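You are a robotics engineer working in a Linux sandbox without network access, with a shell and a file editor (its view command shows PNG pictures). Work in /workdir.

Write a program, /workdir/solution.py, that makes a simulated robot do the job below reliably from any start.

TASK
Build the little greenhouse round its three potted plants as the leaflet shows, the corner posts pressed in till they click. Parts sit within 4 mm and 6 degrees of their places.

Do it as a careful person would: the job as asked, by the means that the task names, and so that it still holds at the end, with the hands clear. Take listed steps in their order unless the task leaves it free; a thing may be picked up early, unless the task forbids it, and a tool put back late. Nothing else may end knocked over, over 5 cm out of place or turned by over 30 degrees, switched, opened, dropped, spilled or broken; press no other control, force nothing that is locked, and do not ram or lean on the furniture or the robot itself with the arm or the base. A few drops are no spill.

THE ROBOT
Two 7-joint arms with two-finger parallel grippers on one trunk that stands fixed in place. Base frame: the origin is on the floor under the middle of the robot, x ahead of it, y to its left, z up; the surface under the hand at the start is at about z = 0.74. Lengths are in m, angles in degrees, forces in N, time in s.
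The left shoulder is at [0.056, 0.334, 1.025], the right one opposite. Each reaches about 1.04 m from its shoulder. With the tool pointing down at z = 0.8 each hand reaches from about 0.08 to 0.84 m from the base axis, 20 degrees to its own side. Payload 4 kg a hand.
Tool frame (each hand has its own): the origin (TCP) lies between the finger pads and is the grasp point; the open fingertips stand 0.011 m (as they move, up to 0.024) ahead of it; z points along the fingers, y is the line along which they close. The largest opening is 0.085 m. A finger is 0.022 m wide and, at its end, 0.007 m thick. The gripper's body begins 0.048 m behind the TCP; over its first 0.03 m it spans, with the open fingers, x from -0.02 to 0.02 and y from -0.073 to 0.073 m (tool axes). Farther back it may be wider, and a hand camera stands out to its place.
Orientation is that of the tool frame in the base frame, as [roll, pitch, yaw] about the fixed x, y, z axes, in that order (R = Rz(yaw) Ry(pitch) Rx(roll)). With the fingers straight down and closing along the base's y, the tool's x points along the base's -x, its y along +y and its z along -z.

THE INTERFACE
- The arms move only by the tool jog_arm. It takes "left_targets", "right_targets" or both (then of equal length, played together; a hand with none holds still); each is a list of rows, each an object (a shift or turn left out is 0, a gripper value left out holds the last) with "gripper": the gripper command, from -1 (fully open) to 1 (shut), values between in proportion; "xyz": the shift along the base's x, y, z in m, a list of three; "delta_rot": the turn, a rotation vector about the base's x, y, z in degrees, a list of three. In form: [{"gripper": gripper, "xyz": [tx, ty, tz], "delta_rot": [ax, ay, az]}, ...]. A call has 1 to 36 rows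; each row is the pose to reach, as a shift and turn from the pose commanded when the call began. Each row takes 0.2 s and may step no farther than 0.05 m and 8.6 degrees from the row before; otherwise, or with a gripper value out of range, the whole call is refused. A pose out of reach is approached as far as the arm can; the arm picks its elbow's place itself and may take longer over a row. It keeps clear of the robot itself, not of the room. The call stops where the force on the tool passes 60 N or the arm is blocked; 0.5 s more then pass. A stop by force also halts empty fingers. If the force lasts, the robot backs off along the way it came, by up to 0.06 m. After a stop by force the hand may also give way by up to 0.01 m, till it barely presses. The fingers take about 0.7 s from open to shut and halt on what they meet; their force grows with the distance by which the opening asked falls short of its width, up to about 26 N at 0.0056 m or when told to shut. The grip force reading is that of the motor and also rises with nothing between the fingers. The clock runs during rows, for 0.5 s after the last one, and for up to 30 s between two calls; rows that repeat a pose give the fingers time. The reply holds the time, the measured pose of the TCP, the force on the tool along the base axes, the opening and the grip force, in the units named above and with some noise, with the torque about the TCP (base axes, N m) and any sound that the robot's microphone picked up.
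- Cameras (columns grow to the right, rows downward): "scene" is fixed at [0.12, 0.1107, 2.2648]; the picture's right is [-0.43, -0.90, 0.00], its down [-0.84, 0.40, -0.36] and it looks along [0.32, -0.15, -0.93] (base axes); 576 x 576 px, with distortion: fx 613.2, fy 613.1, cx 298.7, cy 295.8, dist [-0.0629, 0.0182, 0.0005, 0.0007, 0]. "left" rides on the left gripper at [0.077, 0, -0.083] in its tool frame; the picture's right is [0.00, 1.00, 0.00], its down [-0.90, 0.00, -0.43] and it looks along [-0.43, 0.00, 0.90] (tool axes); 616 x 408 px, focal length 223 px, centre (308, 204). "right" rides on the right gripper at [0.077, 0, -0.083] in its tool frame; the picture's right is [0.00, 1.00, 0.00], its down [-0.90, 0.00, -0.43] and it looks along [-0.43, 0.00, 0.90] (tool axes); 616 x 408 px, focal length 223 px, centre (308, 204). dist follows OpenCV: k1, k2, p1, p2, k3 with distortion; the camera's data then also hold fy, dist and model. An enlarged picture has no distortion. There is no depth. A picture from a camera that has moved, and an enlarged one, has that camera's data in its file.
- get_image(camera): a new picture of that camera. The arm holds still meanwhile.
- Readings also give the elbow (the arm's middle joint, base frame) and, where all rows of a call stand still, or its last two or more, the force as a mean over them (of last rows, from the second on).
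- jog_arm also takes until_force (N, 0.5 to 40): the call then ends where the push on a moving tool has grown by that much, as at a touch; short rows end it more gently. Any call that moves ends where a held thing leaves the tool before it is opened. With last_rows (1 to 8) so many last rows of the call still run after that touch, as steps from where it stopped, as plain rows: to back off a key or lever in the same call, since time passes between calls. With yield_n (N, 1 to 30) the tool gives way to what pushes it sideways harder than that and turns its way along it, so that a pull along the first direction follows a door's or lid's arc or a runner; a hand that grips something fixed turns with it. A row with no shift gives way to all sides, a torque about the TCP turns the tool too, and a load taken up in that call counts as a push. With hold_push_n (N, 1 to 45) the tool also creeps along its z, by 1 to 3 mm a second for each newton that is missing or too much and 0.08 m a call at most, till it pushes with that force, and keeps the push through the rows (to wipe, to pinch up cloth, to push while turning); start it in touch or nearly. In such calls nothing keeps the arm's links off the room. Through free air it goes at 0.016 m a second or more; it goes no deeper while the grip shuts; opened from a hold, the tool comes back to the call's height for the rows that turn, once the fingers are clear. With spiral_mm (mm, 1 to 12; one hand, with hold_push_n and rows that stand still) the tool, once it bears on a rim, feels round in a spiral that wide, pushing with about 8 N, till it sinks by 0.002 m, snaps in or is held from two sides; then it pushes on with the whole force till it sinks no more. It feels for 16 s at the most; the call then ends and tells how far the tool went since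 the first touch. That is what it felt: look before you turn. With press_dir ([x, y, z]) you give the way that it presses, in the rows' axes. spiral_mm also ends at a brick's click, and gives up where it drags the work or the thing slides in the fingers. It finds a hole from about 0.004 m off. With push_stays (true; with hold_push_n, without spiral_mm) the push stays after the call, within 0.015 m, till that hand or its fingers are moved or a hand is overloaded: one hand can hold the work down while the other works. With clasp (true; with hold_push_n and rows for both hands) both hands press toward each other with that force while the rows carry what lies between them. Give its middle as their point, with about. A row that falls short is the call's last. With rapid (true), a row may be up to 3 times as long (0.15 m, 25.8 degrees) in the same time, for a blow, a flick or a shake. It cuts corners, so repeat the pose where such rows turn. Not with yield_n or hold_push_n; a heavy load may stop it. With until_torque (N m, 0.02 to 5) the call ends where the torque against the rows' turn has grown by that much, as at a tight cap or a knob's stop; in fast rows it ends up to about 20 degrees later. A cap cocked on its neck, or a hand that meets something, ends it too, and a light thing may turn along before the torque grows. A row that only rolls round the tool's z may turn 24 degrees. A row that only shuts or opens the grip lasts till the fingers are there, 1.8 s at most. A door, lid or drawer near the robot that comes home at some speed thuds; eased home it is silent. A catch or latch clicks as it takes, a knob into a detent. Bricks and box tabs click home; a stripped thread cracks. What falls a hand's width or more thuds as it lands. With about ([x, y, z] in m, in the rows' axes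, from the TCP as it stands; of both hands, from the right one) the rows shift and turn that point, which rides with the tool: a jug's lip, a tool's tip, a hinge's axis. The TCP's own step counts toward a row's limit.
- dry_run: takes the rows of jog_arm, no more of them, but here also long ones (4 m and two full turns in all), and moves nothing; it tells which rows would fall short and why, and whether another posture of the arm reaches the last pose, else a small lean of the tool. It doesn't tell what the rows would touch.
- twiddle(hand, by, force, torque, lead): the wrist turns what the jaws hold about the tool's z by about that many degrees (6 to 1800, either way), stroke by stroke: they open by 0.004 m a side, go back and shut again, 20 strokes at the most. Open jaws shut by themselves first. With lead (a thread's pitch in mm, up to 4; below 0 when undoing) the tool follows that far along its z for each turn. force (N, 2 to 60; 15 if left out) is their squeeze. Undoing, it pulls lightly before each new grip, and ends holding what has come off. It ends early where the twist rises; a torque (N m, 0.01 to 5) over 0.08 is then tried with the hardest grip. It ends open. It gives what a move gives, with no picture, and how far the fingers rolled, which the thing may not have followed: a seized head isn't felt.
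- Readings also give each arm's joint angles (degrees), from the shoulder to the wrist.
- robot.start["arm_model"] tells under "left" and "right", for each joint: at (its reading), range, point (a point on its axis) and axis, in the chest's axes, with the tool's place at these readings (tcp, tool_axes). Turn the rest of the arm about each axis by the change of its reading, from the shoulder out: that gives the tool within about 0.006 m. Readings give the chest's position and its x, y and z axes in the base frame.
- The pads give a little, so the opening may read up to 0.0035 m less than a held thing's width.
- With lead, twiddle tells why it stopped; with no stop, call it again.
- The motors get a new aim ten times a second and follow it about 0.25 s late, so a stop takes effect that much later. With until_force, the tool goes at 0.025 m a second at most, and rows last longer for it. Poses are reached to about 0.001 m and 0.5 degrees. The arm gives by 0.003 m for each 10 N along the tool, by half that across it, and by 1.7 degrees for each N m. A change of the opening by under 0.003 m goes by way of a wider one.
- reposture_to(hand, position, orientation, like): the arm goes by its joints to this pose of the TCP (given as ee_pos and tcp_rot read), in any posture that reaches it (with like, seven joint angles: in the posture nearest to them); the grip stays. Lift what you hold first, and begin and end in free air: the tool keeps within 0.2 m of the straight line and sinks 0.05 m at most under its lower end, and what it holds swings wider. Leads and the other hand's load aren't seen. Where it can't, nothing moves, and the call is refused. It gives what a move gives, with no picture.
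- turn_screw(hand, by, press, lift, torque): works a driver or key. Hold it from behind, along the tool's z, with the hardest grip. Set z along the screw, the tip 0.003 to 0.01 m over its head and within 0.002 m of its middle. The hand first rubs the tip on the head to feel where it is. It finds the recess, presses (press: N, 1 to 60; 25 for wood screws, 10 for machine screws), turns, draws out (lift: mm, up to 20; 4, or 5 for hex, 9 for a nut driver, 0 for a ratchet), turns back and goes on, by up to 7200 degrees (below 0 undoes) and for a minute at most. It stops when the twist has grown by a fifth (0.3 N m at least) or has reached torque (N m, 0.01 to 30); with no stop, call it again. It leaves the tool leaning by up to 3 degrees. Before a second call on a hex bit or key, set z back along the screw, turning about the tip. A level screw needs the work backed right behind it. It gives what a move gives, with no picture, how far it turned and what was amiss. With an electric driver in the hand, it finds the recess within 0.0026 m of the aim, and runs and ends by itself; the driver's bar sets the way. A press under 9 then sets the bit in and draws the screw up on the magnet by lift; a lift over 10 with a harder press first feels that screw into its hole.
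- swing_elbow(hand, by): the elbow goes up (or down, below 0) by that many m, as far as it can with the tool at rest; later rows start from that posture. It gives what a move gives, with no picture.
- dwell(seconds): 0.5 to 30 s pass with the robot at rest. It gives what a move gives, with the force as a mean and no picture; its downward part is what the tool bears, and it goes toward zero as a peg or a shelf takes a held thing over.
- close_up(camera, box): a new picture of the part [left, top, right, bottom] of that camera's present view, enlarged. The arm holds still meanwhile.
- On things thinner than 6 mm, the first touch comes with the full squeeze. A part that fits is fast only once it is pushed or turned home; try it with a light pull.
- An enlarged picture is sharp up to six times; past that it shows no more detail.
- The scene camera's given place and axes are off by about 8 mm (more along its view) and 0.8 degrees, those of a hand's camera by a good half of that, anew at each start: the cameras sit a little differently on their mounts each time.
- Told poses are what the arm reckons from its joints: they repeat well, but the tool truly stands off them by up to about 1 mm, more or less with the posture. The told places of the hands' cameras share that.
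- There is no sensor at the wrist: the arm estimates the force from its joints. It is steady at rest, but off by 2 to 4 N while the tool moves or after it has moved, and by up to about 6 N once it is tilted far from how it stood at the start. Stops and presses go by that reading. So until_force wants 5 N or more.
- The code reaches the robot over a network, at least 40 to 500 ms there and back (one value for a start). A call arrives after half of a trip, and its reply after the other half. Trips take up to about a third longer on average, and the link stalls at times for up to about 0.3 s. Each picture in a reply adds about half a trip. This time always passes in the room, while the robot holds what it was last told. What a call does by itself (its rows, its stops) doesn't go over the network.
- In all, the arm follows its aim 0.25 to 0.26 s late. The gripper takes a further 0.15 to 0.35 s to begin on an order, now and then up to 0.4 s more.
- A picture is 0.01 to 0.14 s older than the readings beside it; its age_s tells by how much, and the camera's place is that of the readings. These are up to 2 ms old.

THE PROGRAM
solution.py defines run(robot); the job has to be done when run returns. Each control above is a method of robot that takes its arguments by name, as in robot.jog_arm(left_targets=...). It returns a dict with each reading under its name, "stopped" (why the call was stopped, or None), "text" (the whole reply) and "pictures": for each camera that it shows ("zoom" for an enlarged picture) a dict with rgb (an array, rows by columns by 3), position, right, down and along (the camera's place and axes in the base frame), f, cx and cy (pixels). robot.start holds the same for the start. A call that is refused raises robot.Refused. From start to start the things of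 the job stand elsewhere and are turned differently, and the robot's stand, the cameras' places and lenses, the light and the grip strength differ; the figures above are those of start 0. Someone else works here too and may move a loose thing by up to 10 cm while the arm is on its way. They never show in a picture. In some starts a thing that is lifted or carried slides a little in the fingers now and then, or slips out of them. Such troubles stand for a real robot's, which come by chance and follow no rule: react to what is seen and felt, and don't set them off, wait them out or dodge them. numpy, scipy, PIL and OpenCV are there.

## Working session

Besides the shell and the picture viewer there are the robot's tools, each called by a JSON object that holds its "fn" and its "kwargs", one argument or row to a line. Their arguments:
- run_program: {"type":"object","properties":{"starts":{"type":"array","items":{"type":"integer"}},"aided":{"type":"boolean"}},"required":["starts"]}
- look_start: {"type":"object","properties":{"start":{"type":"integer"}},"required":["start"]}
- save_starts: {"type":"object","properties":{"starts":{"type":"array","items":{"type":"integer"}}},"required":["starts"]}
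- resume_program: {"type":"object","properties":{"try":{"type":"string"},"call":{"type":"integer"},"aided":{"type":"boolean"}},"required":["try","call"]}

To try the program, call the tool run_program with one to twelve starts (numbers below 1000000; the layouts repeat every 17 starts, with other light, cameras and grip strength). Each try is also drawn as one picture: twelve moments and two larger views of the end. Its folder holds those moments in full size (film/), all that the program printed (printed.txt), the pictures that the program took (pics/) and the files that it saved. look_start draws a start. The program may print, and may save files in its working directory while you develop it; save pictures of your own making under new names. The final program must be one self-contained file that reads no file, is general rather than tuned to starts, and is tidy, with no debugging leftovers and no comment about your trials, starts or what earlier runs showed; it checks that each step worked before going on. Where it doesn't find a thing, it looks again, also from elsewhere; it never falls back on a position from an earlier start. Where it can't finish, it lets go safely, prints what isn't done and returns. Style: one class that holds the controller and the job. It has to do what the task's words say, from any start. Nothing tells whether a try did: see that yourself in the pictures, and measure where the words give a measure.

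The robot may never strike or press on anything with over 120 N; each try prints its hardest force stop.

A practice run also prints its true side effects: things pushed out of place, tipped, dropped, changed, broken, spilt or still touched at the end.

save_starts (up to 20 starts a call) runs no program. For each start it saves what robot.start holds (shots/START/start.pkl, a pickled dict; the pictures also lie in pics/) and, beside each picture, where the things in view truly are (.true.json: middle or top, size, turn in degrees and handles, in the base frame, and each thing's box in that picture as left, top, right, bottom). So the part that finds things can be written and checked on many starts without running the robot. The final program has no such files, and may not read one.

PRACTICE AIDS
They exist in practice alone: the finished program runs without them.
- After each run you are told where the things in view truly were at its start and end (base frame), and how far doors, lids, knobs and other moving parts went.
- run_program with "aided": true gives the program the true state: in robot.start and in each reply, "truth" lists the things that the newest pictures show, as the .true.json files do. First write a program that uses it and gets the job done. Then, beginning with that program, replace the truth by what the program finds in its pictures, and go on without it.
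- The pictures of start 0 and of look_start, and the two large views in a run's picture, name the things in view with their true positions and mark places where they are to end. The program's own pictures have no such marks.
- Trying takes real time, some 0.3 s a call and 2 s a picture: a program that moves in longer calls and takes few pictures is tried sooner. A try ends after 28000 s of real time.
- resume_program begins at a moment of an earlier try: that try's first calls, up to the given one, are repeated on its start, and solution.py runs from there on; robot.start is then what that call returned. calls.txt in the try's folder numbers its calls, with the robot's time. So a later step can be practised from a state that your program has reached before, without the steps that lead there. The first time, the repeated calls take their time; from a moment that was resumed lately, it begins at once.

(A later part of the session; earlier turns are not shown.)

```bash
cd /workdir && cat build.sh && cat src/a_geometry.py src/b_shapes.py
```

```text
#!/bin/bash
cd /workdir; if [ "$1" = final ]; then cat src/*.py > solution.py; else cat src/*.py ${1:-devtail.py} > solution.py; fi
python3 -c "import ast;ast.parse(open('solution.py').read())"
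"""Builds the little greenhouse: pots, posts, wall panes, roof frame, roof panes, ridge cap.

Every part has a small 3-D model. The hand cameras are calibrated on the slate base; parts are
found by colour and then measured by fitting the model's edges to enlarged pictures.
"""
from contextlib import suppress
from functools import lru_cache
from itertools import permutations, product
from types import SimpleNamespace as Record

import cv2
import numpy as np
from scipy.linalg import block_diag
from scipy.ndimage import gaussian_filter, maximum_filter1d
from scipy.optimize import least_squares
from scipy.spatial import ConvexHull
from scipy.spatial.transform import Rotation

MM = 0.001
DEG = np.pi / 180
UP = np.array([0.0, 0.0, 1.0])


# ---------------------------------------------------------------- rigid poses (4 x 4)

def pose(position=(0, 0, 0), rotation=None):
    matrix = np.eye(4)
    matrix[:3, 3] = position
    if rotation is not None:
        matrix[:3, :3] = rotation
    return matrix


def shift(x=0.0, y=0.0, z=0.0):
    return pose((x, y, z))


def spin(vector):
    """Rotation matrix of a rotation vector in radians."""
    return cv2.Rodrigues(np.array(vector, float))[0]


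def rotvec(rotation):
    return Rotation.from_matrix(rotation).as_rotvec()


def turn(axis, degrees):
    return pose(rotation=spin(np.eye(3)["xyz".index(axis)] * degrees * DEG))


def inverse(matrix):
    return pose(-matrix[:3, :3].T @ matrix[:3, 3], matrix[:3, :3].T)


def carry(matrix, points):
    return np.asarray(points) @ matrix[:3, :3].T + matrix[:3, 3]


def nudge(matrix, step):
    """The pose after a small shift and turn along its own axes."""
    return matrix @ pose(step[:3], spin(step[3:]))


def offset(first, second):
    """The step with which nudge leads from the first pose to the second."""
    between = inverse(first) @ second
    return np.r_[between[:3, 3], rotvec(between[:3, :3])]


def unit(vectors):
    return vectors / np.maximum(np.linalg.norm(vectors, axis=-1, keepdims=True), 1e-12)


def heading(matrix):
    return np.degrees(np.arctan2(matrix[1, 0], matrix[0, 0]))


def tilt(matrix):
    return np.degrees(np.arccos(np.clip(matrix[2, 2], -1, 1)))


def spread(along, across, height, roll, pitch, yaw):
    """Standard deviations of a pose along its own axes, given in mm and degrees."""
    return np.r_[np.array([along, across, height]) * MM, np.array([roll, pitch, yaw]) * DEG]


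def own_axes(matrix, sigma):
    """Standard deviations along the outer axes, as those along the pose's own axes."""
    return np.sqrt(sigma.reshape(2, 3) ** 2 @ matrix[:3, :3] ** 2).ravel()


def close(first, second, metres, degrees):
    step = offset(first, second)
    return np.linalg.norm(step[:3]) < metres and np.linalg.norm(step[3:]) < degrees * DEG


# ---------------------------------------------------------------- shapes made of convex solids (mm)

def block(xs, ys, zs):
    return list(product(xs, ys, zs))


def circle(radius, z, x=0.0, y=0.0, count=24):
    angles = np.arange(count) * 2 * np.pi / count
    return [(x + radius * np.cos(a), y + radius * np.sin(a), z) for a in angles]


def lathe(profile, x=0.0, y=0.0, count=24):
    return [point for radius, z in profile for point in circle(radius, z, x, y, count)]


def square(half, z, x=0.0, y=0.0):
    return [(x + half * i, y + half * j, z) for i, j in ((-1, -1), (1, -1), (1, 1), (-1, 1))]


def mirrored(points, flips=((1, 1), (-1, 1), (1, -1), (-1, -1))):
    return [np.array(points, float) * (i, j, 1) for i, j in flips]


def bulk(solids):
    """The bounding planes of convex solids, stacked, with the index of each solid's first."""
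    planes = [np.unique(ConvexHull(np.array(s) * MM).equations.round(7), axis=0) for s in solids]
    return Record(planes=np.vstack(planes), first=np.cumsum([0] + [len(p) for p in planes[:-1]]))


def distance(body, points):
    """How far points lie outside the solids (below 0: inside)."""
    heights = points @ body.planes[:, :3].T + body.planes[:, 3]
    return np.maximum.reduceat(heights, body.first, axis=1).min(axis=1)


def clearance(body, extent, points):
    """The least distance of points from the solids, which span the points extent; 0.01 m at the most."""
    near = ((points > extent.min(axis=0) - 0.01) & (points < extent.max(axis=0) + 0.01)).all(axis=1)
    return distance(body, points[near]).min() if near.any() else 0.01


def hides(body, points, eye):
    """Which points the solids hide from the eye."""
    start = points @ body.planes[:, :3].T + body.planes[:, 3]
    rate = (eye - points) @ body.planes[:, :3].T
    rate[np.abs(rate) < 1e-12] = 1e-12
    crossing = -start / rate
    enter = np.maximum.reduceat(np.where(rate < 0, crossing, 0), body.first, axis=1)
    leave = np.minimum.reduceat(np.where(rate > 0, crossing, 1), body.first, axis=1)
    return (np.maximum(enter, 0) < np.minimum(leave, 1)).any(axis=1)


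def make_shape(colour, solids, holes=(), cover=(), lowest=-np.inf):
    """A part's model: its solids, and points along their edges with the two faces that meet there.

    holes are outlines (anticlockwise, facing up); cover is solids that only hide things; edges
    under the height lowest are left out.
    """
    edges = []
    for corners in solids:
        hull = ConvexHull(np.array(corners) * MM)
        for i, neighbours in enumerate(hull.neighbors):
            for j in neighbours[neighbours > i]:
                normals = hull.equations[[i, j], :3]
                if normals[0] @ normals[1] < 0.9999:
                    ends = hull.points[np.intersect1d(hull.simplices[i], hull.simplices[j])]
                    edges.append((*ends, *normals, False))
    for outline in holes:
        outline = np.array(outline) * MM
        for a, b in zip(outline, np.roll(outline, -1, axis=0)):
            edges.append((a, b, UP, unit(np.cross(UP, b - a)), True))
    rows = []
    for a, b, one, other, is_hole in edges:
        count = max(1, int(1.2 * np.sqrt(np.linalg.norm(b - a) / MM)))
        rows += [np.r_[a + (b - a) * (k + 0.5) / count, unit(b - a), one, other, is_hole] for k in range(count)]
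    rows = np.array([row for row in rows if row[2] > lowest * MM])
    body = bulk(solids)
    # Where solids join flush, or one lies inside another, there is no edge to see.
    side = np.cross(rows[:, 3:6], rows[:, 6:9])
    angles = (np.arange(24) + 0.37) * np.pi / 12
    filled = sum(distance(body, rows[:, :3] + 0.2 * MM * (np.cos(a) * rows[:, 6:9] + np.sin(a) * side)) < 0
                 for a in angles)
    rounded = np.sum(rows[:, 6:9] * rows[:, 9:12], axis=1) > 0.85
    keep = (rows[:, 12] > 0) | np.where(rounded, filled <= 12, (filled != 12) & (filled < 22))
    rows, rounded = rows[keep], rounded[keep]
    return Record(points=rows[:, :3], tangents=rows[:, 3:6], one=rows[:, 6:9], other=rows[:, 9:12],
                  hole=rows[:, 12] > 0, rounded=rounded, colour=np.full(len(rows), colour), solid=body,
                  solids=[np.array(corners) * MM for corners in solids],
                  body=bulk([*solids, *cover]), corners=np.vstack([*solids, *cover]) * MM)


def merge(members):
    """One rigid model from (shape, pose) pairs."""
    def gather(key, move=lambda place, values: values):
        return np.concatenate([move(place, getattr(shape, key)) for shape, place in members])

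    def rotate(place, vectors):
        return vectors @ place[:3, :3].T

    counts = np.cumsum([0] + [len(shape.body.planes) for shape, _ in members])
    body = Record(planes=np.vstack([shape.body.planes @ inverse(place) for shape, place in members]),
                  first=np.concatenate([shape.body.first + n for (shape, _), n in zip(members, counts)]))
    return Record(points=gather("points", carry), tangents=gather("tangents", rotate), one=gather("one", rotate),
                  other=gather("other", rotate), hole=gather("hole"), rounded=gather("rounded"),
                  colour=gather("colour"), solid=members[0][0].solid, solids=members[0][0].solids, body=body,
                  corners=gather("corners", carry))


def pane_border(half_length, low, high, faces, border=6.7):
    """The four bars of a pane, as (x, across the pane, through it) triples."""
    inner = half_length - border
    return [block((-half_length, -inner), (low, high), faces), block((inner, half_length), (low, high), faces),
            block((-inner, inner), (low, low + border), faces), block((-inner, inner), (high - border, high), faces)]


def make_shapes():
    """The models. x runs along a part and z up; the origin is in the middle of the face that it sits on."""
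    here, ends, sides = pose(), ((1, 1), (-1, 1)), ((1, 1), (1, -1))
    slab = [block((-120, 120), (-75, 75), (-22, 0))]
    sockets = [square(6.3, 0, x, y) for x in (-100, 100) for y in (-55, 55)]
    rings = [circle(radius, 10, x)[::way] for x in (-60, 0, 60) for radius, way in ((20.1, 1), (23.9, -1))]
    rib = block((2.1, 9), (2.1, 9), (0, 85)) + block((3.4, 8), (3.4, 8), (95,))
    gable = [(x, y, z) for x in (103, 109) for y, z in ((-60, 0), (60, 0), (-60, 15.5), (60, 15.5), (0, 43))]
    ledge = [(x, y, z) for x in (91, 103) for y, z in ((-60, 0), (60, 0), (-60, 10.2), (60, 10.2), (0, 37))]
    shapes = {
        "base": merge([(make_shape("slate", slab, sockets), here),
                       (make_shape("any", [block((-1, 1), (-1, 1), (-9, -8))], rings,
                                   [lathe([(20, 0), (20, 3)], x, count=8) for x in (-60, 0, 60)]), here)]),
        "pot": make_shape("clay", [lathe([(17.5, 0.4), (21.3, 32.7)], count=36), lathe([(23, 32.7), (23, 42.5)], count=36)],
                          [circle(20.3, 42.5, count=36)], [lathe([(17, 46), (19, 54), (8, 67)], count=12)]),
        "post": make_shape("white", mirrored(rib) + [block((-4, 4), (-4, 4), (0, 95)),
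                                                     square(6, 0) + square(6, -11.5) + square(4, -14),
                                                     lathe([(3.1, 95), (3.1, 98), (1.5, 102.3)], count=12)]),
        "frame": make_shape("white", mirrored(gable, ends) + mirrored(ledge, ends)
                            + mirrored(block((-109, 109), (46, 64), (0, 8)), sides)
                            + mirrored(block((-109, 109), (60, 64), (8, 18)), sides)
                            + [block((-103, 103), (-7, 7), (27.5, 44))],
                            [circle(3.5, 44, x, count=12) for x in (-60, 60)]),
        "roof pane": merge([(make_shape("green", pane_border(101.5, -27, 27, (0, 3))), here),
                            (make_shape("any", [lathe([(7, 3), (7, 16.7), (5.8, 17.9)], count=16)]), here)]),
        "cap": make_shape("green", [block((-100, 100), (-11.9, 11.9), (0, 2.8)), block((-84.5, 84.5), (-4, 4), (2.8, 16.6))]
                          + [lathe([(3, 0), (3, -8.5), (1.3, -12)], x, count=12) for x in (-60, 60)])}
    for kind, half in (("long pane", 94.5), ("short pane", 49.5)):
        bars = [np.array(bar)[:, [0, 2, 1]] for bar in pane_border(half, 0, 93, (-1.5, 1.5))]
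        shapes[kind] = make_shape("green", bars, lowest=25)
    return shapes


# How each kind is found and handled (mm and degrees). In the order in which they are sought.
#   rests: how it may lie: its turn, the height of what it lies on, and the yaws to try
#   alike: turns about its middle after which it looks much the same from afar
#   turns: how many turns about its z leave it the same
#   grip:  the height at which it is gripped, its width there, the opening to take it and to leave it
#   tips:  how low the fingertips may go on it, the best first
#   yaws:  where the hand's camera may stand, seen from its x
#   play:  by how much it may have shifted and swung between the fingers, apart from sliding down
#   entry: the height over its seat from which it may touch
LEVEL = pose()
KINDS = {
    "base": Record(rests=[(LEVEL, 0, range(-180, 0, 5))], turns=2),
    "frame": Record(rests=[(LEVEL, 7, range(0, 180, 4))], alike=[],
                    turns=2, grip=(36, 14, 34, 30), tips=(14, 26), yaws=(0,), play=(1.5, 2), entry=8),
    "post": Record(rests=[*((LEVEL, 11, [yaw]) for yaw in (0, 30, 60)), (turn("y", 90), 4, range(0, 360, 10))],
                   alike=[("z", 45), ("x", 180), ("y", 180)],
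                   turns=4, grip=(72, 18, 36, 32), tips=(56, 65), yaws=(0,), play=(1.5, 2), entry=14),
    "pot": Record(rests=[(LEVEL, 4, [0]), (turn("y", 80.3), 4, range(0, 360, 20))], alike=[],
                  turns=12, grip=(37.7, 46, 66, 60), tips=(14, 24), yaws=(0,), play=(1.5, 2), entry=10),
    "roof pane": Record(rests=[(LEVEL, 4, range(0, 180, 3)), (LEVEL, 14, range(0, 180, 3))], alike=[("x", 180)],
                        turns=2, grip=(14, 14, 32, 28), tips=(5,), yaws=(90, 60, 120), play=(1.5, 2), entry=10),
    "cap": Record(rests=[(LEVEL, 5, range(0, 180, 3)), (turn("x", 49), 4, range(0, 360, 3))],
                  alike=[("x", roll) for roll in (-98, -49, 49, 98)],
                  turns=2, grip=(13, 8, 17, 17), tips=(5, 8), yaws=(0,), play=(3, 3.5), entry=12),
    "long pane": Record(rests=[(LEVEL, 9, range(0, 180, 3))], alike=[],
                        turns=2, grip=(83, 3, 20, 13), tips=(52, 60, 68), yaws=(0,), play=(0.7, 3.5), entry=103),
    "short pane": Record(rests=[(LEVEL, 9, range(0, 180, 5))], alike=[("y", 90)],
                         turns=2, grip=(83, 3, 20, 13), tips=(52, 60, 68), yaws=(0,), play=(0.7, 3.5), entry=103)}
WALL_PANES = ("long pane", "short pane")
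EDGE_ON = (*WALL_PANES, "cap")    # the hand that holds these sees too little of them
LEANS = (-80, -45, -30, -15, 0, 12, 22, 30, 37, 45, 55, 70, 90)
PLANTS = {"ruby houseleek": (0.51, 0.305, 0.185), "white ghost plant": (0.335, 0.34, 0.325),
          "golden sedum": (0.475, 0.41, 0.115)}    # their shares of red, green and blue; from left to right


def leaflet():
    """The seats in the order of the leaflet: what goes there, on which part, and where on it."""
    def seat(name, kind, on, x=0, y=0, z=0, turned=LEVEL, plant=None):
        return Record(name=name, kind=kind, on=on, place=shift(x * MM, y * MM, z * MM) @ turned, plant=plant, part=None)

    rows, ends = (("far", 1), ("near", -1)), (("right", 1), ("left", -1))
    return ([seat(f"potted {plant}", "pot", "base", x, plant=plant) for plant, x in zip(PLANTS, (-60, 0, 60))]
            + [seat(f"{row} {end} post", "post", "base", 100 * i, 55 * j) for row, j in rows for end, i in ends]
            + [seat(f"{end} wall pane", "short pane", "base", x=100 * i, turned=turn("z", 90)) for end, i in ends]
            + [seat(f"{row} wall pane", "long pane", "base", y=55 * j) for row, j in rows]
            + [seat("roof frame", "frame", "base", z=95)]
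            + [seat(f"{row} roof pane", "roof pane", "frame", 0, 32.9 * j, 22.3, turn("x", -24 * j)) for row, j in rows]
            + [seat("ridge cap", "cap", "frame", z=44)])


def twins(kind):
    """The turns that leave a part the same."""
    count = KINDS[kind].turns
    flips = [LEVEL, shift(z=93 * MM) @ turn("x", 180)] if kind in WALL_PANES else [LEVEL]
    return [flip @ turn("z", 360 * k / count) for flip in flips for k in range(count)]


def pinch(height, width, tips, yaw, lean):
    """The tool's pose on a part that it grips at this height, with the fingertips down to tips (mm)."""
    slant = min(abs(lean), 55) * DEG
    beyond = (height - tips - 8 * np.sin(slant)) / np.cos(slant)
    return upright_tool((0, 0, height * MM), yaw, lean) @ shift(z=beyond * MM - finger_reach(width * MM))


def ways(kind, toppled):
    """The ways to grip a kind, the best first.

    grasp is the tool's pose in the part's frame, and gap the opening with which it comes. A wall pane
    that has toppled is also scooped up: the fingers come askew, and it swings into line as they shut.
    """
    spec, options = KINDS[kind], []
    height, width, gap = spec.grip[:3]
    for (rank, tips), yaw, lean in product(enumerate(spec.tips), spec.yaws, LEANS):
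        options.append(Record(cost=2 * rank + (yaw != spec.yaws[0]) + min(((lean - 15) / 20) ** 2, 5), gap=gap * MM,
                              grasp=pinch(height, width, tips, yaw, lean), swing=LEVEL))
    if toppled and kind in WALL_PANES:
        for skew, along, lean in product((-57, -45, -33, -20, 20, 33, 45, 57), (0, -20, 20), (-15, 0, 15, 30, 42)):
            span = 13 * MM * np.tan(skew * DEG)
            options.append(Record(cost=6 + (skew / 25) ** 2 + (along / 10) ** 2 + (lean / 20) ** 2, gap=abs(span) + 0.013,
                                  grasp=shift(x=along * MM) @ pinch(87, width, 80, 0, lean),
                                  swing=shift(z=93 * MM) @ turn("x", skew) @ shift(y=-span / 2, z=-93 * MM)))
    return sorted(options, key=lambda way: way.cost)


def centred(hold, kind):
    """A part's pose in the tool frame once the fingers have drawn it to their middle."""
    return shift(y=-carry(hold, (0, 0, KINDS[kind].grip[0] * MM))[1]) @ hold


def finger_reach(gap):
    """How far the fingertips stand ahead of the TCP at this opening."""
    return 0.0238 - 0.0128 * (max(gap - 0.01, 0) / 0.075) ** 2.2


def gripper_solids(gap):
    """Fingers, links, palm, wrist and camera in the tool frame (mm)."""
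    half, tip = gap / 2 / MM, finger_reach(gap) / MM
    pad = block((-11.2, 11.2), (half, half + 7.5), (tip - 38, tip - 3)) + block((-8, 8), (half, half + 7.5), (tip,))
    back = block((-9, 9), (half + 7, half + 14), (tip - 48, tip - 8))
    link = block((-14, 14), (half + 5, half + 22), (tip - 42,)) + block((-19, 19), (5, 58 + half * 0.35), (-64, -80))
    sides = ((1, 1), (1, -1))
    return mirrored(pad, sides) + mirrored(back, sides) + mirrored(link, sides) + [
        block((-21, 21), (-40, 40), (-80, -50)), lathe([(40, -84), (46, -150), (46, -260)], count=8),
        block((52, 104), (-24, 24), (-125, -72))]


@lru_cache(maxsize=None)
def gripper_model(gap):
    """The gripper's solids, and points all over them."""
    solids, points = gripper_solids(gap), []
    for corners in solids:
        corners = np.array(corners) * MM
        pairs = ConvexHull(corners).simplices[:, [[0, 1], [1, 2], [0, 2]]].reshape(-1, 2)
        for a, b in corners[np.unique(np.sort(pairs, axis=1), axis=0)]:
            points.append(np.linspace(a, b, 2 + int(np.linalg.norm(b - a) / 0.016)))
    return Record(body=bulk(solids), skin=np.unique(np.vstack(points).round(4), axis=0))
```

```bash
cd /workdir && cat src/c_vision.py src/d_arms.py
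```

```text
# ---------------------------------------------------------------- pictures

AREA = ((0.30, 0.88), (-0.60, 0.64))    # where things are sought: the ranges of x and y
CELL, LAYER = 2.5 * MM, 4 * MM          # the grid on which they are sought
STRAY = 0.24                            # how far round the spot where it fell a part is sought at any tilt


def ramp(values, low, high):
    return np.clip((values - low) / (high - low), 0, 1)


def colour_share(rgb, colour):
    """How surely (0 to 1) white-balanced pixels have a colour."""
    total = rgb.sum(axis=-1) + 12
    red, green, blue = (rgb[..., k] / total for k in range(3))
    if colour == "green":
        return ramp(green - red, 0.015, 0.06) * ramp(green - blue, 0.0, 0.03)
    if colour == "white":
        return ramp(red - blue, 0.125, 0.075) * ramp(green - red, 0.04, 0.015) * ramp(total, 140, 220)
    if colour == "bright white":    # stands out against the slate too
        return colour_share(rgb, "white") * ramp(total, 250, 600)
    if colour == "slate":
        return ramp(red - blue, 0.10, 0.05) * ramp(green - red, 0.05, 0.025) * ramp(total, 100, 160)
    if colour == "clay":
        return ramp(red - 2 * green + blue, 0.07, 0.14) * ramp(red - green, 0.10, 0.16)
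    return np.ones_like(total)


def project(view, points):
    local = carry(inverse(view.camera), points)
    return local[..., :2] / np.maximum(local[..., 2:], 0.01) * view.focal + view.centre


def in_picture(view, pixels, margin=3):
    height, width = view.image.shape[:2]
    return ((pixels > margin) & (pixels < (width - 1 - margin, height - 1 - margin))).all(axis=-1)


def sample(image, pixels):
    pixels = pixels.astype(np.float32)
    return cv2.remap(image, pixels[..., 0], pixels[..., 1], cv2.INTER_LINEAR, borderMode=cv2.BORDER_REPLICATE)


def hidden(view, points, blockers):
    """Which points the camera's own gripper or one of the blockers (body, pose) hides."""
    result = np.zeros(len(points), bool)
    for body, place in [view.gripper] + list(blockers):
        back = inverse(place)
        result |= hides(body, carry(back, points), carry(back, view.camera[:3, 3]))
    return result


def edges_in_view(shape, place, view, blockers):
    """The model's visible edge points: pixel, normal (into the part), and how a nudge moves them."""
    eye = carry(inverse(place), view.camera[:3, 3])
    sight = unit(eye - shape.points)
    one, other = np.sum(shape.one * sight, axis=1), np.sum(shape.other * sight, axis=1)
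    outline = (one * other < 0) & ~shape.hole
    wanted = np.where(shape.hole, one > 0.2, outline | ((one > 0) & (other > 0) & ~shape.rounded))
    wanted &= np.abs(np.sum(shape.tangents * sight, axis=1)) < 0.99
    wanted &= in_picture(view, project(view, carry(place, shape.points)))
    index = np.flatnonzero(wanted)
    outward = unit(shape.one[index] + shape.other[index])
    lifted = shape.points[index] + 0.15 * MM * outward + 0.3 * MM * sight[index]
    seen = ~hides(shape.body, lifted, eye) & ~hidden(view, carry(place, lifted), blockers)
    index, outward = index[seen], outward[seen]
    points = shape.points[index]
    pixels = project(view, carry(place, points))
    along = unit(project(view, carry(place, points + 1e-5 * shape.tangents[index])) - pixels)
    normals = np.c_[-along[:, 1], along[:, 0]]
    slope = np.stack([np.sum((project(view, carry(place, points + 1e-5 * axis)) - pixels) * normals, axis=1)
                      for axis in np.eye(3)], axis=1) / 1e-5
    outward = np.where(shape.hole[index, None], shape.other[index], outward)
    sign = np.where(np.sum(slope * outward, axis=1) > 0, -1, 1)[:, None]
    normals, slope = normals * sign, slope * sign
    beyond = points + 0.6 * MM * outward
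    free = (outline[index] & ~hides(shape.body, beyond, beyond - 0.3 * sight[index])) | shape.hole[index]
    return Record(points=points, pixels=pixels, normals=normals, outline=free, colour=shape.colour[index],
                  jacobian=np.c_[slope, np.cross(points, slope)])


def edge_profiles(view, edges, reach):
    """Edge strength across each edge point, at half-pixel steps from -reach to reach pixels."""
    steps = np.arange(-2 * reach - 4, 2 * reach + 5) / 2
    line = edges.pixels[:, None] + edges.normals[:, None] * steps[None, :, None]
    along = edges.normals[:, None, ::-1] * (1, -1)
    rgb = sum(sample(view.image, line + k * along) for k in (-1.2, 0, 1.2)) / 3
    level = rgb[:, 4:-4].mean(axis=2) + 40
    contrast = np.linalg.norm(rgb[:, 5:-3] - rgb[:, 3:-5], axis=2) / level
    share = np.empty(rgb.shape[:2])
    for colour in np.unique(edges.colour):
        share[edges.colour == colour] = colour_share(rgb[edges.colour == colour], colour)
    inside, outside = np.maximum(share[:, 7:-1], share[:, 8:]), share[:, :-8]
    inside = np.maximum(inside, view.lenience)
    fitting = np.where(edges.outline[:, None], inside * (1 - 0.5 * outside),
                       0.6 * np.minimum(inside, np.maximum(outside, view.lenience)))
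    return contrast, fitting


def search_pose(shape, place, views, sigma, blockers):
    """The nudge, within about 2.5 sigma, that puts the most model edges on picture edges."""
    tables = []
    for view in views:
        edges = edges_in_view(shape, place, view, blockers)
        if len(edges.points):
            reach = int(np.clip(2.5 * np.percentile(np.linalg.norm(edges.jacobian * sigma, axis=1), 90), 4, 70))
            contrast, fitting = edge_profiles(view, edges, reach)
            peak = contrast / np.maximum(maximum_filter1d(contrast, 7, axis=1), 1e-6)
            strength = np.pad(contrast / (contrast + 0.05) * peak ** 2 * fitting, ((0, 0), (1, 1)))
            stride = 1 + len(edges.points) // 300
            tables.append((edges.jacobian[::stride].astype(np.float32), strength[::stride], reach))
    if not tables:
        return place
    random = np.random.default_rng(0)
    best, scale = np.zeros((1, 6)), 1.2
    while True:
        trials = best[random.integers(len(best), size=1500)] + random.normal(size=(1500, 6)) * sigma * scale
        trials = np.vstack([best, trials]).astype(np.float32)
        score, widest = -0.5 * np.sum((trials / sigma) ** 2, axis=1), 0
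        for jacobian, strength, reach in tables:
            width = reach * scale / 8
            widest = max(widest, width)
            blurred = maximum_filter1d(strength, 2 * int(2 * width) + 1, axis=1)
            blurred = cv2.GaussianBlur(blurred, (0, 0), sigmaX=max(width, 0.7), sigmaY=1e-3)
            column = np.clip((2 * (trials @ jacobian.T + reach) + 1.5).astype(np.int32), 0, strength.shape[1] - 1)
            score += blurred.ravel()[column + np.arange(len(strength)) * strength.shape[1]].sum(axis=1)
        best = trials[np.argsort(-score)[:30]]
        if widest < 0.2:
            return nudge(place, best[0].astype(float))
        scale *= 0.55


def match_edges(shape, place, view, blockers, reach):
    """The visible edge points with the offset (pixels) and weight of the nearest fitting picture edge."""
    edges = edges_in_view(shape, place, view, blockers)
    if not len(edges.points):
        edges.offset = edges.weight = np.zeros(0)
        return edges
    contrast, fitting = edge_profiles(view, edges, reach)
    steps = np.arange(-2 * reach + 1, 2 * reach) / 2
    before, middle, after = contrast[:, :-2], contrast[:, 1:-1], contrast[:, 2:]
    strength = middle / (middle + 0.05) * fitting[:, 1:-1] * ((middle >= before) & (middle > after) & (middle > 0.02))
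    pick = np.arange(len(middle)), np.argmax(strength * np.exp(-(steps / reach) ** 2), axis=1)
    bend = np.minimum(before[pick] - 2 * middle[pick] + after[pick], -1e-6)
    edges.offset = steps[pick[1]] + np.clip(0.25 * (before[pick] - after[pick]) / bend, -0.25, 0.25)
    edges.weight = strength[pick]
    return edges


def fit_pose(shape, guess, views, sigma, blockers=()):
    """Fits a model to pictures. Gives its pose, the share of its outline found, and how all its edges agree.

    Among several pictures each may shift a little, since the cameras' told poses do not quite agree.
    """
    place = search_pose(shape, guess, views, sigma, blockers)
    prior = np.r_[sigma, np.repeat([view.focal * (2e-3 if len(views) > 1 else 1e-6) for view in views], 2)]
    shifts = np.zeros((len(views), 2))
    for reach in (5, 4, 3, 2, 2):
        matches = [match_edges(shape, place, Record(**{**vars(view), "centre": view.centre + moved}), blockers, reach)
                   for view, moved in zip(views, shifts)]
        jacobian, found, weight, outline, points = (np.concatenate([getattr(m, key) for m in matches])
                                                    for key in ("jacobian", "offset", "weight", "outline", "points"))
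        jacobian = np.c_[jacobian, block_diag(*[m.normals for m in matches])]
        step, drift = np.zeros(len(prior)), np.r_[offset(guess, place), shifts.ravel()]
        for _ in range(4):
            trust = weight / (1 + ((found - jacobian @ step) / (0.3 * reach)) ** 2) ** 2
            information = jacobian.T @ (jacobian * trust[:, None]) + np.diag(prior ** -2.0)
            step = np.linalg.solve(information, jacobian.T @ (trust * found) - drift / prior ** 2)
        place, shifts = nudge(place, step[:6]), shifts + step[6:].reshape(-1, 2)
    miss = np.abs(found - jacobian @ step)
    hit = ((miss < 1.2) & (weight > 0.1))[outline]
    facing, ahead = unit(jacobian[outline, :3]) ** 2, points[outline, :2] > 0
    sides = np.c_[facing[:, :2] * ahead, facing[:, :2] * ~ahead, facing[:, 2]]
    weakest = ((hit @ sides + 2) / (sides.sum(axis=0) + 3)).min()
    return Record(pose=place, quality=min(hit.sum() / max(len(hit), 20), 0.15 + 1.2 * weakest),
                  agreement=weight @ np.exp(-miss ** 2) / max(len(miss), 20), matches=matches)


def likeliest(fits):
    """The fit whose edges agree best; the first is the expected one and has to be clearly beaten."""
    return max(fits, key=lambda fit: fit.agreement * (1.2 if fit is fits[0] else 1))


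def cover(view, shape, place):
    """Marks the pixels that a model takes up as no longer clear."""
    for corners in shape.solids:
        outline = cv2.convexHull(np.rint(project(view, carry(place, corners))).astype(np.int32))
        cv2.fillConvexPoly(view.clear, outline, 0)


def colour_maps(views, colour):
    """Each view with a picture of two layers: its share of a colour, and where it is clear."""
    return [(view, np.dstack([colour_share(view.image, colour) * view.clear, view.clear]).astype(np.float32))
            for view in views]


def colour_at(maps, points):
    """The mean share of the colour at these points."""
    total = sum(sample(image, pixels[None])[0] * in_picture(view, pixels)[:, None]
                for view, image in maps for pixels in [project(view, points)])
    return np.mean(total[:, 0] / np.maximum(total[:, 1], 1))


def colour_layer(maps, corner, rows, columns, witnesses=1):
    """The share of the colour on a level grid that begins at the corner; rows go along x.

    It counts for less where fewer pictures than witnesses show the place.
    """
    total = 0
    for view, image in maps:
        lens = np.r_[np.c_[view.focal * np.eye(2), view.centre], [UP]]
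        plane = lens @ inverse(view.camera)[:3] @ np.c_[(0, CELL, 0, 0), (CELL, 0, 0, 0), (*corner, 1)]
        total = total + cv2.warpPerspective(image, plane, (columns, rows), flags=cv2.INTER_LINEAR | cv2.WARP_INVERSE_MAP)
    return cv2.GaussianBlur(total[..., 0] / np.maximum(total[..., 1], witnesses), (0, 0), 0.7)


def scattered(points, count=40):
    """So many of the points, spread as widely as can be."""
    chosen = [points[0]]
    gaps = np.full(len(points), np.inf)
    while len(chosen) < count:
        gaps = np.minimum(gaps, np.linalg.norm(points - chosen[-1], axis=1))
        chosen.append(points[gaps.argmax()])
    return np.array(chosen)


def probes(shape, resting=None):
    """Points in a model's solids, and points just outside them: beside them, if it is known how it rests."""
    random = np.random.default_rng(0)
    if resting is None:
        cloud = random.uniform(shape.corners.min(axis=0) - 9 * MM, shape.corners.max(axis=0) + 9 * MM, (40000, 3))
    else:
        cloud = shape.points[random.integers(len(shape.points), size=4000)] + random.normal(size=(4000, 3)) * 4 * MM
    depth = distance(shape.solid, cloud)
    beside = resting is None or ~hides(shape.solid, cloud - resting[2, :3], cloud + resting[2, :3])
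    return (scattered(cloud[(depth < -0.9 * MM) & (depth > -3 * MM)]),
            scattered(cloud[beside & (depth > 6 * MM) & (depth < 9 * MM)]))


def propose(shape, rests, maps, count):
    """The poses where a colour best fills the model and not its rim. rests holds (pose, yaws) pairs."""
    margin = int(0.16 / CELL)
    xs, ys = (np.arange(low - margin * CELL, high + margin * CELL, CELL) for low, high in AREA)
    rows, columns = len(xs) - 2 * margin, len(ys) - 2 * margin
    layers, proposals = {}, []

    def layer(level):
        if level not in layers:
            layers[level] = colour_layer(maps, (xs[0], ys[0], level * LAYER), len(xs), len(ys))
        return layers[level]

    for resting, yaws in rests:
        best, best_yaw = np.full((rows, columns), -np.inf, np.float32), np.zeros((rows, columns))
        inside, outside = probes(shape, resting)
        for yaw in yaws:
            score = np.zeros((rows, columns), np.float32)
            for points, add in ((inside, np.add), (outside, np.subtract)):
                cells = np.rint(carry(turn("z", yaw) @ resting, points) / (CELL, CELL, LAYER)).astype(int)
                for i, j, level in cells + (margin, margin, 0):
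                    add(score, layer(level)[i:i + rows, j:j + columns], out=score)
            best_yaw[score > best] = yaw
            np.maximum(best, score, out=best)
        peaks = np.argwhere(best == cv2.dilate(best, np.ones((11, 11))))
        for i, j in peaks[np.argsort(-best[tuple(peaks.T)])[:count]]:
            place = shift(xs[i + margin], ys[j + margin]) @ turn("z", best_yaw[i, j]) @ resting
            proposals.append((best[i, j] / len(inside), place))
    least = max(0.08, 0.3 * max(score for score, _ in proposals))
    return [place for score, place in proposals if score > least]


def tumble(shape, maps, spot, count):
    """The poses at any tilt, near a spot on the table, where a colour best fills the model and not its rim."""
    random, cell = np.random.default_rng(0), np.array([CELL, CELL, LAYER])
    corner, size = spot - (STRAY, STRAY, 0), (np.array([2 * STRAY, 2 * STRAY, 0.2]) / cell).astype(int)
    sharp = np.dstack([colour_layer(maps, corner + k * LAYER * UP, *size[:2], 3) for k in range(size[2])])
    sharp[[0, -1]] = sharp[:, [0, -1]] = sharp[..., -1] = 0
    blurred = gaussian_filter(sharp, (1.5, 1.5, 0.7))
    odds = np.maximum(sharp - gaussian_filter(sharp, (5, 5, 0)), 1e-3).ravel().astype(float) ** 4
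    inside, outside = probes(shape)
    middle, variance = inside.mean(axis=0), inside.var(axis=0)
    levers = np.sqrt(variance.sum() - variance) + 5 * MM

    def scores(turns, places, field):
        points = (np.vstack([inside, outside]) - middle) @ turns.as_matrix().transpose(0, 2, 1) + places[:, None]
        shares = field[tuple(np.clip(np.rint(points / cell).astype(int), 0, size - 1).T)]
        sunk = np.maximum(-points[:, :len(inside), 2].min(axis=1), 0)
        return shares[:len(inside)].mean(axis=0) - shares[len(inside):].mean(axis=0) - 30 * sunk

    turns = Rotation.random(60000, random)
    seeds = np.c_[np.unravel_index(random.choice(sharp.size, len(turns), p=odds / odds.sum()), size)] * cell
    places = seeds - turns.apply(random.choice(inside - middle, len(turns)))
    keep = np.argsort(-scores(turns, places, blurred))[:500]
    for step in np.geomspace(10, 1, 40) * MM:    # each of these climbs by itself
        steps = random.normal(size=(20 * len(keep), 6)) * np.tile(np.linspace(0, step, 20), len(keep))[:, None]
        parents = keep.repeat(20)
        turns, places = turns[parents] * Rotation.from_rotvec(steps[:, 3:] / levers), places[parents] + steps[:, :3]
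        merit = scores(turns, places, blurred if step > 3 * MM else sharp)
        keep = 20 * np.arange(len(keep)) + merit.reshape(-1, 20).argmax(axis=1)
    chosen = []
    for k in keep[np.argsort(-merit[keep])]:
        if all(np.linalg.norm(places[k] - places[other]) > 0.012 for other in chosen):
            chosen.append(k)
    return [pose(corner + places[k], turns[k].as_matrix()) @ pose(-middle) for k in chosen[:count]]
# ---------------------------------------------------------------- arms

DOWN = pose(rotation=np.diag([1.0, -1.0, -1.0]))    # fingers down, camera on the far side


def upright_tool(position, yaw=0.0, lean=0.0):
    """A tool pose; with lean above 0 the fingers point toward the camera's side."""
    return pose(position) @ turn("z", yaw) @ DOWN @ turn("y", lean)


def swing_and_yaw(tool):
    """Splits an orientation into a yaw about the vertical and the swing away from it."""
    axis = np.cross(-UP, tool[:3, 2])
    swing = unit(axis) * np.arctan2(np.linalg.norm(axis), -tool[2, 2])
    return swing, heading(pose(rotation=spin(-swing)) @ tool)


def path(start, end, stride, yaw=None):
    """Poses from start to end, a row apart. The hand never rolls through camera-toward-the-robot."""
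    (swing, start_yaw), (end_swing, end_yaw) = swing_and_yaw(start), swing_and_yaw(end)
    if yaw is not None:
        start_yaw += 360 * round((yaw - start_yaw) / 360)
    if abs((end_yaw - start_yaw + 180) % 360 - 180) < 30 and yaw is None:
        end_yaw = start_yaw + (end_yaw - start_yaw + 180) % 360 - 180
    angle = np.linalg.norm(end_swing - swing) / DEG + abs(end_yaw - start_yaw)
    count = 1 + int(np.linalg.norm(end[:3, 3] - start[:3, 3]) / stride + angle / 8.4)    # the last joint may need both
    return [pose(start[:3, 3] + (end - start)[:3, 3] * t, spin(swing + (end_swing - swing) * t))
            @ turn("z", start_yaw + (end_yaw - start_yaw) * t) @ DOWN for t in np.arange(1, count + 1) / count]


def make_arm(start, hand):
    model, chest = start["arm_model"][hand], pose(start["chest position"], np.array(start["chest axes"]).T)
    points = carry(chest, model["point"])
    tool = chest @ pose(model["tcp"], Rotation.from_matrix(np.array(model["tool_axes"]).T).as_matrix())
    return Record(at=np.radians(model["at"]), limits=np.radians(model["range"]), points=points, tool=tool,
                  axes=unit(np.array(model["axis"]) @ chest[:3, :3].T), way=np.sign(model["axis"][0][2]),
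                  lengths=np.linalg.norm(np.diff([points[1], points[3], points[5], tool[:3, 3]], axis=0), axis=1))


def forward(arm, joints):
    """The tool's pose, the joints' places and the Jacobian at these joint angles."""
    chain, points, axes = pose(), [], []
    for point, axis, angle in zip(arm.points, arm.axes, joints - arm.at):
        points.append(carry(chain, point))
        axes.append(chain[:3, :3] @ axis)
        rotation = spin(axis * angle)
        chain = chain @ pose(point - rotation @ point, rotation)
    tool, points, axes = chain @ arm.tool, np.array(points), np.array(axes)
    return tool, points, np.vstack([np.cross(axes, tool[:3, 3] - points).T, axes.T])


def follow(arm, joints, target):
    """The joints after a jog to a near pose (least joint motion), the joints' places, and the miss."""
    for _ in range(4):
        tool, points, jacobian = forward(arm, joints)
        error = np.r_[(target - tool)[:3, 3], rotvec(target[:3, :3] @ tool[:3, :3].T)]
        joints = joints + jacobian.T @ np.linalg.solve(jacobian @ jacobian.T + 1e-4 * np.eye(6), error)
        joints = np.clip(joints, *arm.limits.T)
    return joints, points, np.linalg.norm(error * (1, 1, 1, 0.1, 0.1, 0.1))


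def swivel(points):
    """By how many degrees the elbow has swung round from straight up, given the joints' places."""
    line = unit(points[5] - points[1])
    return np.degrees(np.arccos(np.clip(unit(np.cross(line, points[3] - points[1])) @ unit(np.cross(line, UP)), -1, 1)))


def links(elbow, wrist, tool):
    """Points along the forearm and the hand, and in the hand's camera."""
    return np.vstack([np.linspace(elbow, wrist, 4), np.linspace(wrist, tool[:3, 3], 5), carry(tool, (0.06, 0, -0.1))])


def apart(first, second):
    return np.linalg.norm(first[:, None] - second, axis=2).min()


def elbow_up(arm, tool):
    """Joint angles (degrees) that reach a pose with the elbow straight up, and the elbow's and wrist's places."""
    upper, lower, hand = arm.lengths
    wrist = tool[:3, 3] - hand * tool[:3, 2]
    line = wrist - arm.points[1]
    span = np.clip(np.linalg.norm(line), upper - lower + MM, upper + lower - 1e-6)
    azimuth = np.arctan2(line[1], line[0])
    rise = np.arctan2(line[2], np.hypot(*line[:2])) + np.arccos((upper ** 2 + span ** 2 - lower ** 2) / (2 * upper * span))
    bend = np.pi - np.arccos((upper ** 2 + lower ** 2 - span ** 2) / (2 * upper * lower))
    forearm = spin(UP * azimuth) @ (np.cos(rise - bend), 0, np.sin(rise - bend))
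    elbow_axis, wrist_axis = spin(UP * azimuth)[:, 1], unit(np.cross(forearm, tool[:3, 2]))

    def angle(first, second, about):
        return np.arctan2(np.cross(first, second) @ about, first @ second)
    return np.degrees([arm.way * azimuth, np.pi / 2 - rise, 0, bend, -arm.way * angle(elbow_axis, wrist_axis, forearm),
                       angle(forearm, tool[:3, 2], wrist_axis),
                       -arm.way * angle(wrist_axis, -tool[:3, 1], tool[:3, 2])]), wrist - lower * forearm, wrist


def strain(arm, tool, fold=130):
    """How awkward a pose is for the arm, whose elbow may fold so far: 0 when easy, over 10 when out of the question."""
    joints, elbow, wrist = elbow_up(arm, tool)
    stretch = np.linalg.norm(wrist - arm.points[1]) - arm.lengths[:2].sum()
    excess = np.array([(stretch + 0.035) / 0.008, (joints[3] - fold) / 2.3, (abs(joints[4]) - 90) / 20,
                       (24 - joints[5]) / 6, (joints[5] - 100) / 4, (abs(joints[6]) - 135) / 9,
                       (arm.wall + 0.13 - wrist[1]) / 0.012, (0.26 - apart(links(elbow, wrist, tool), arm.other)) / 0.015])
    return np.sum(np.maximum(excess, 0) ** 2)
```

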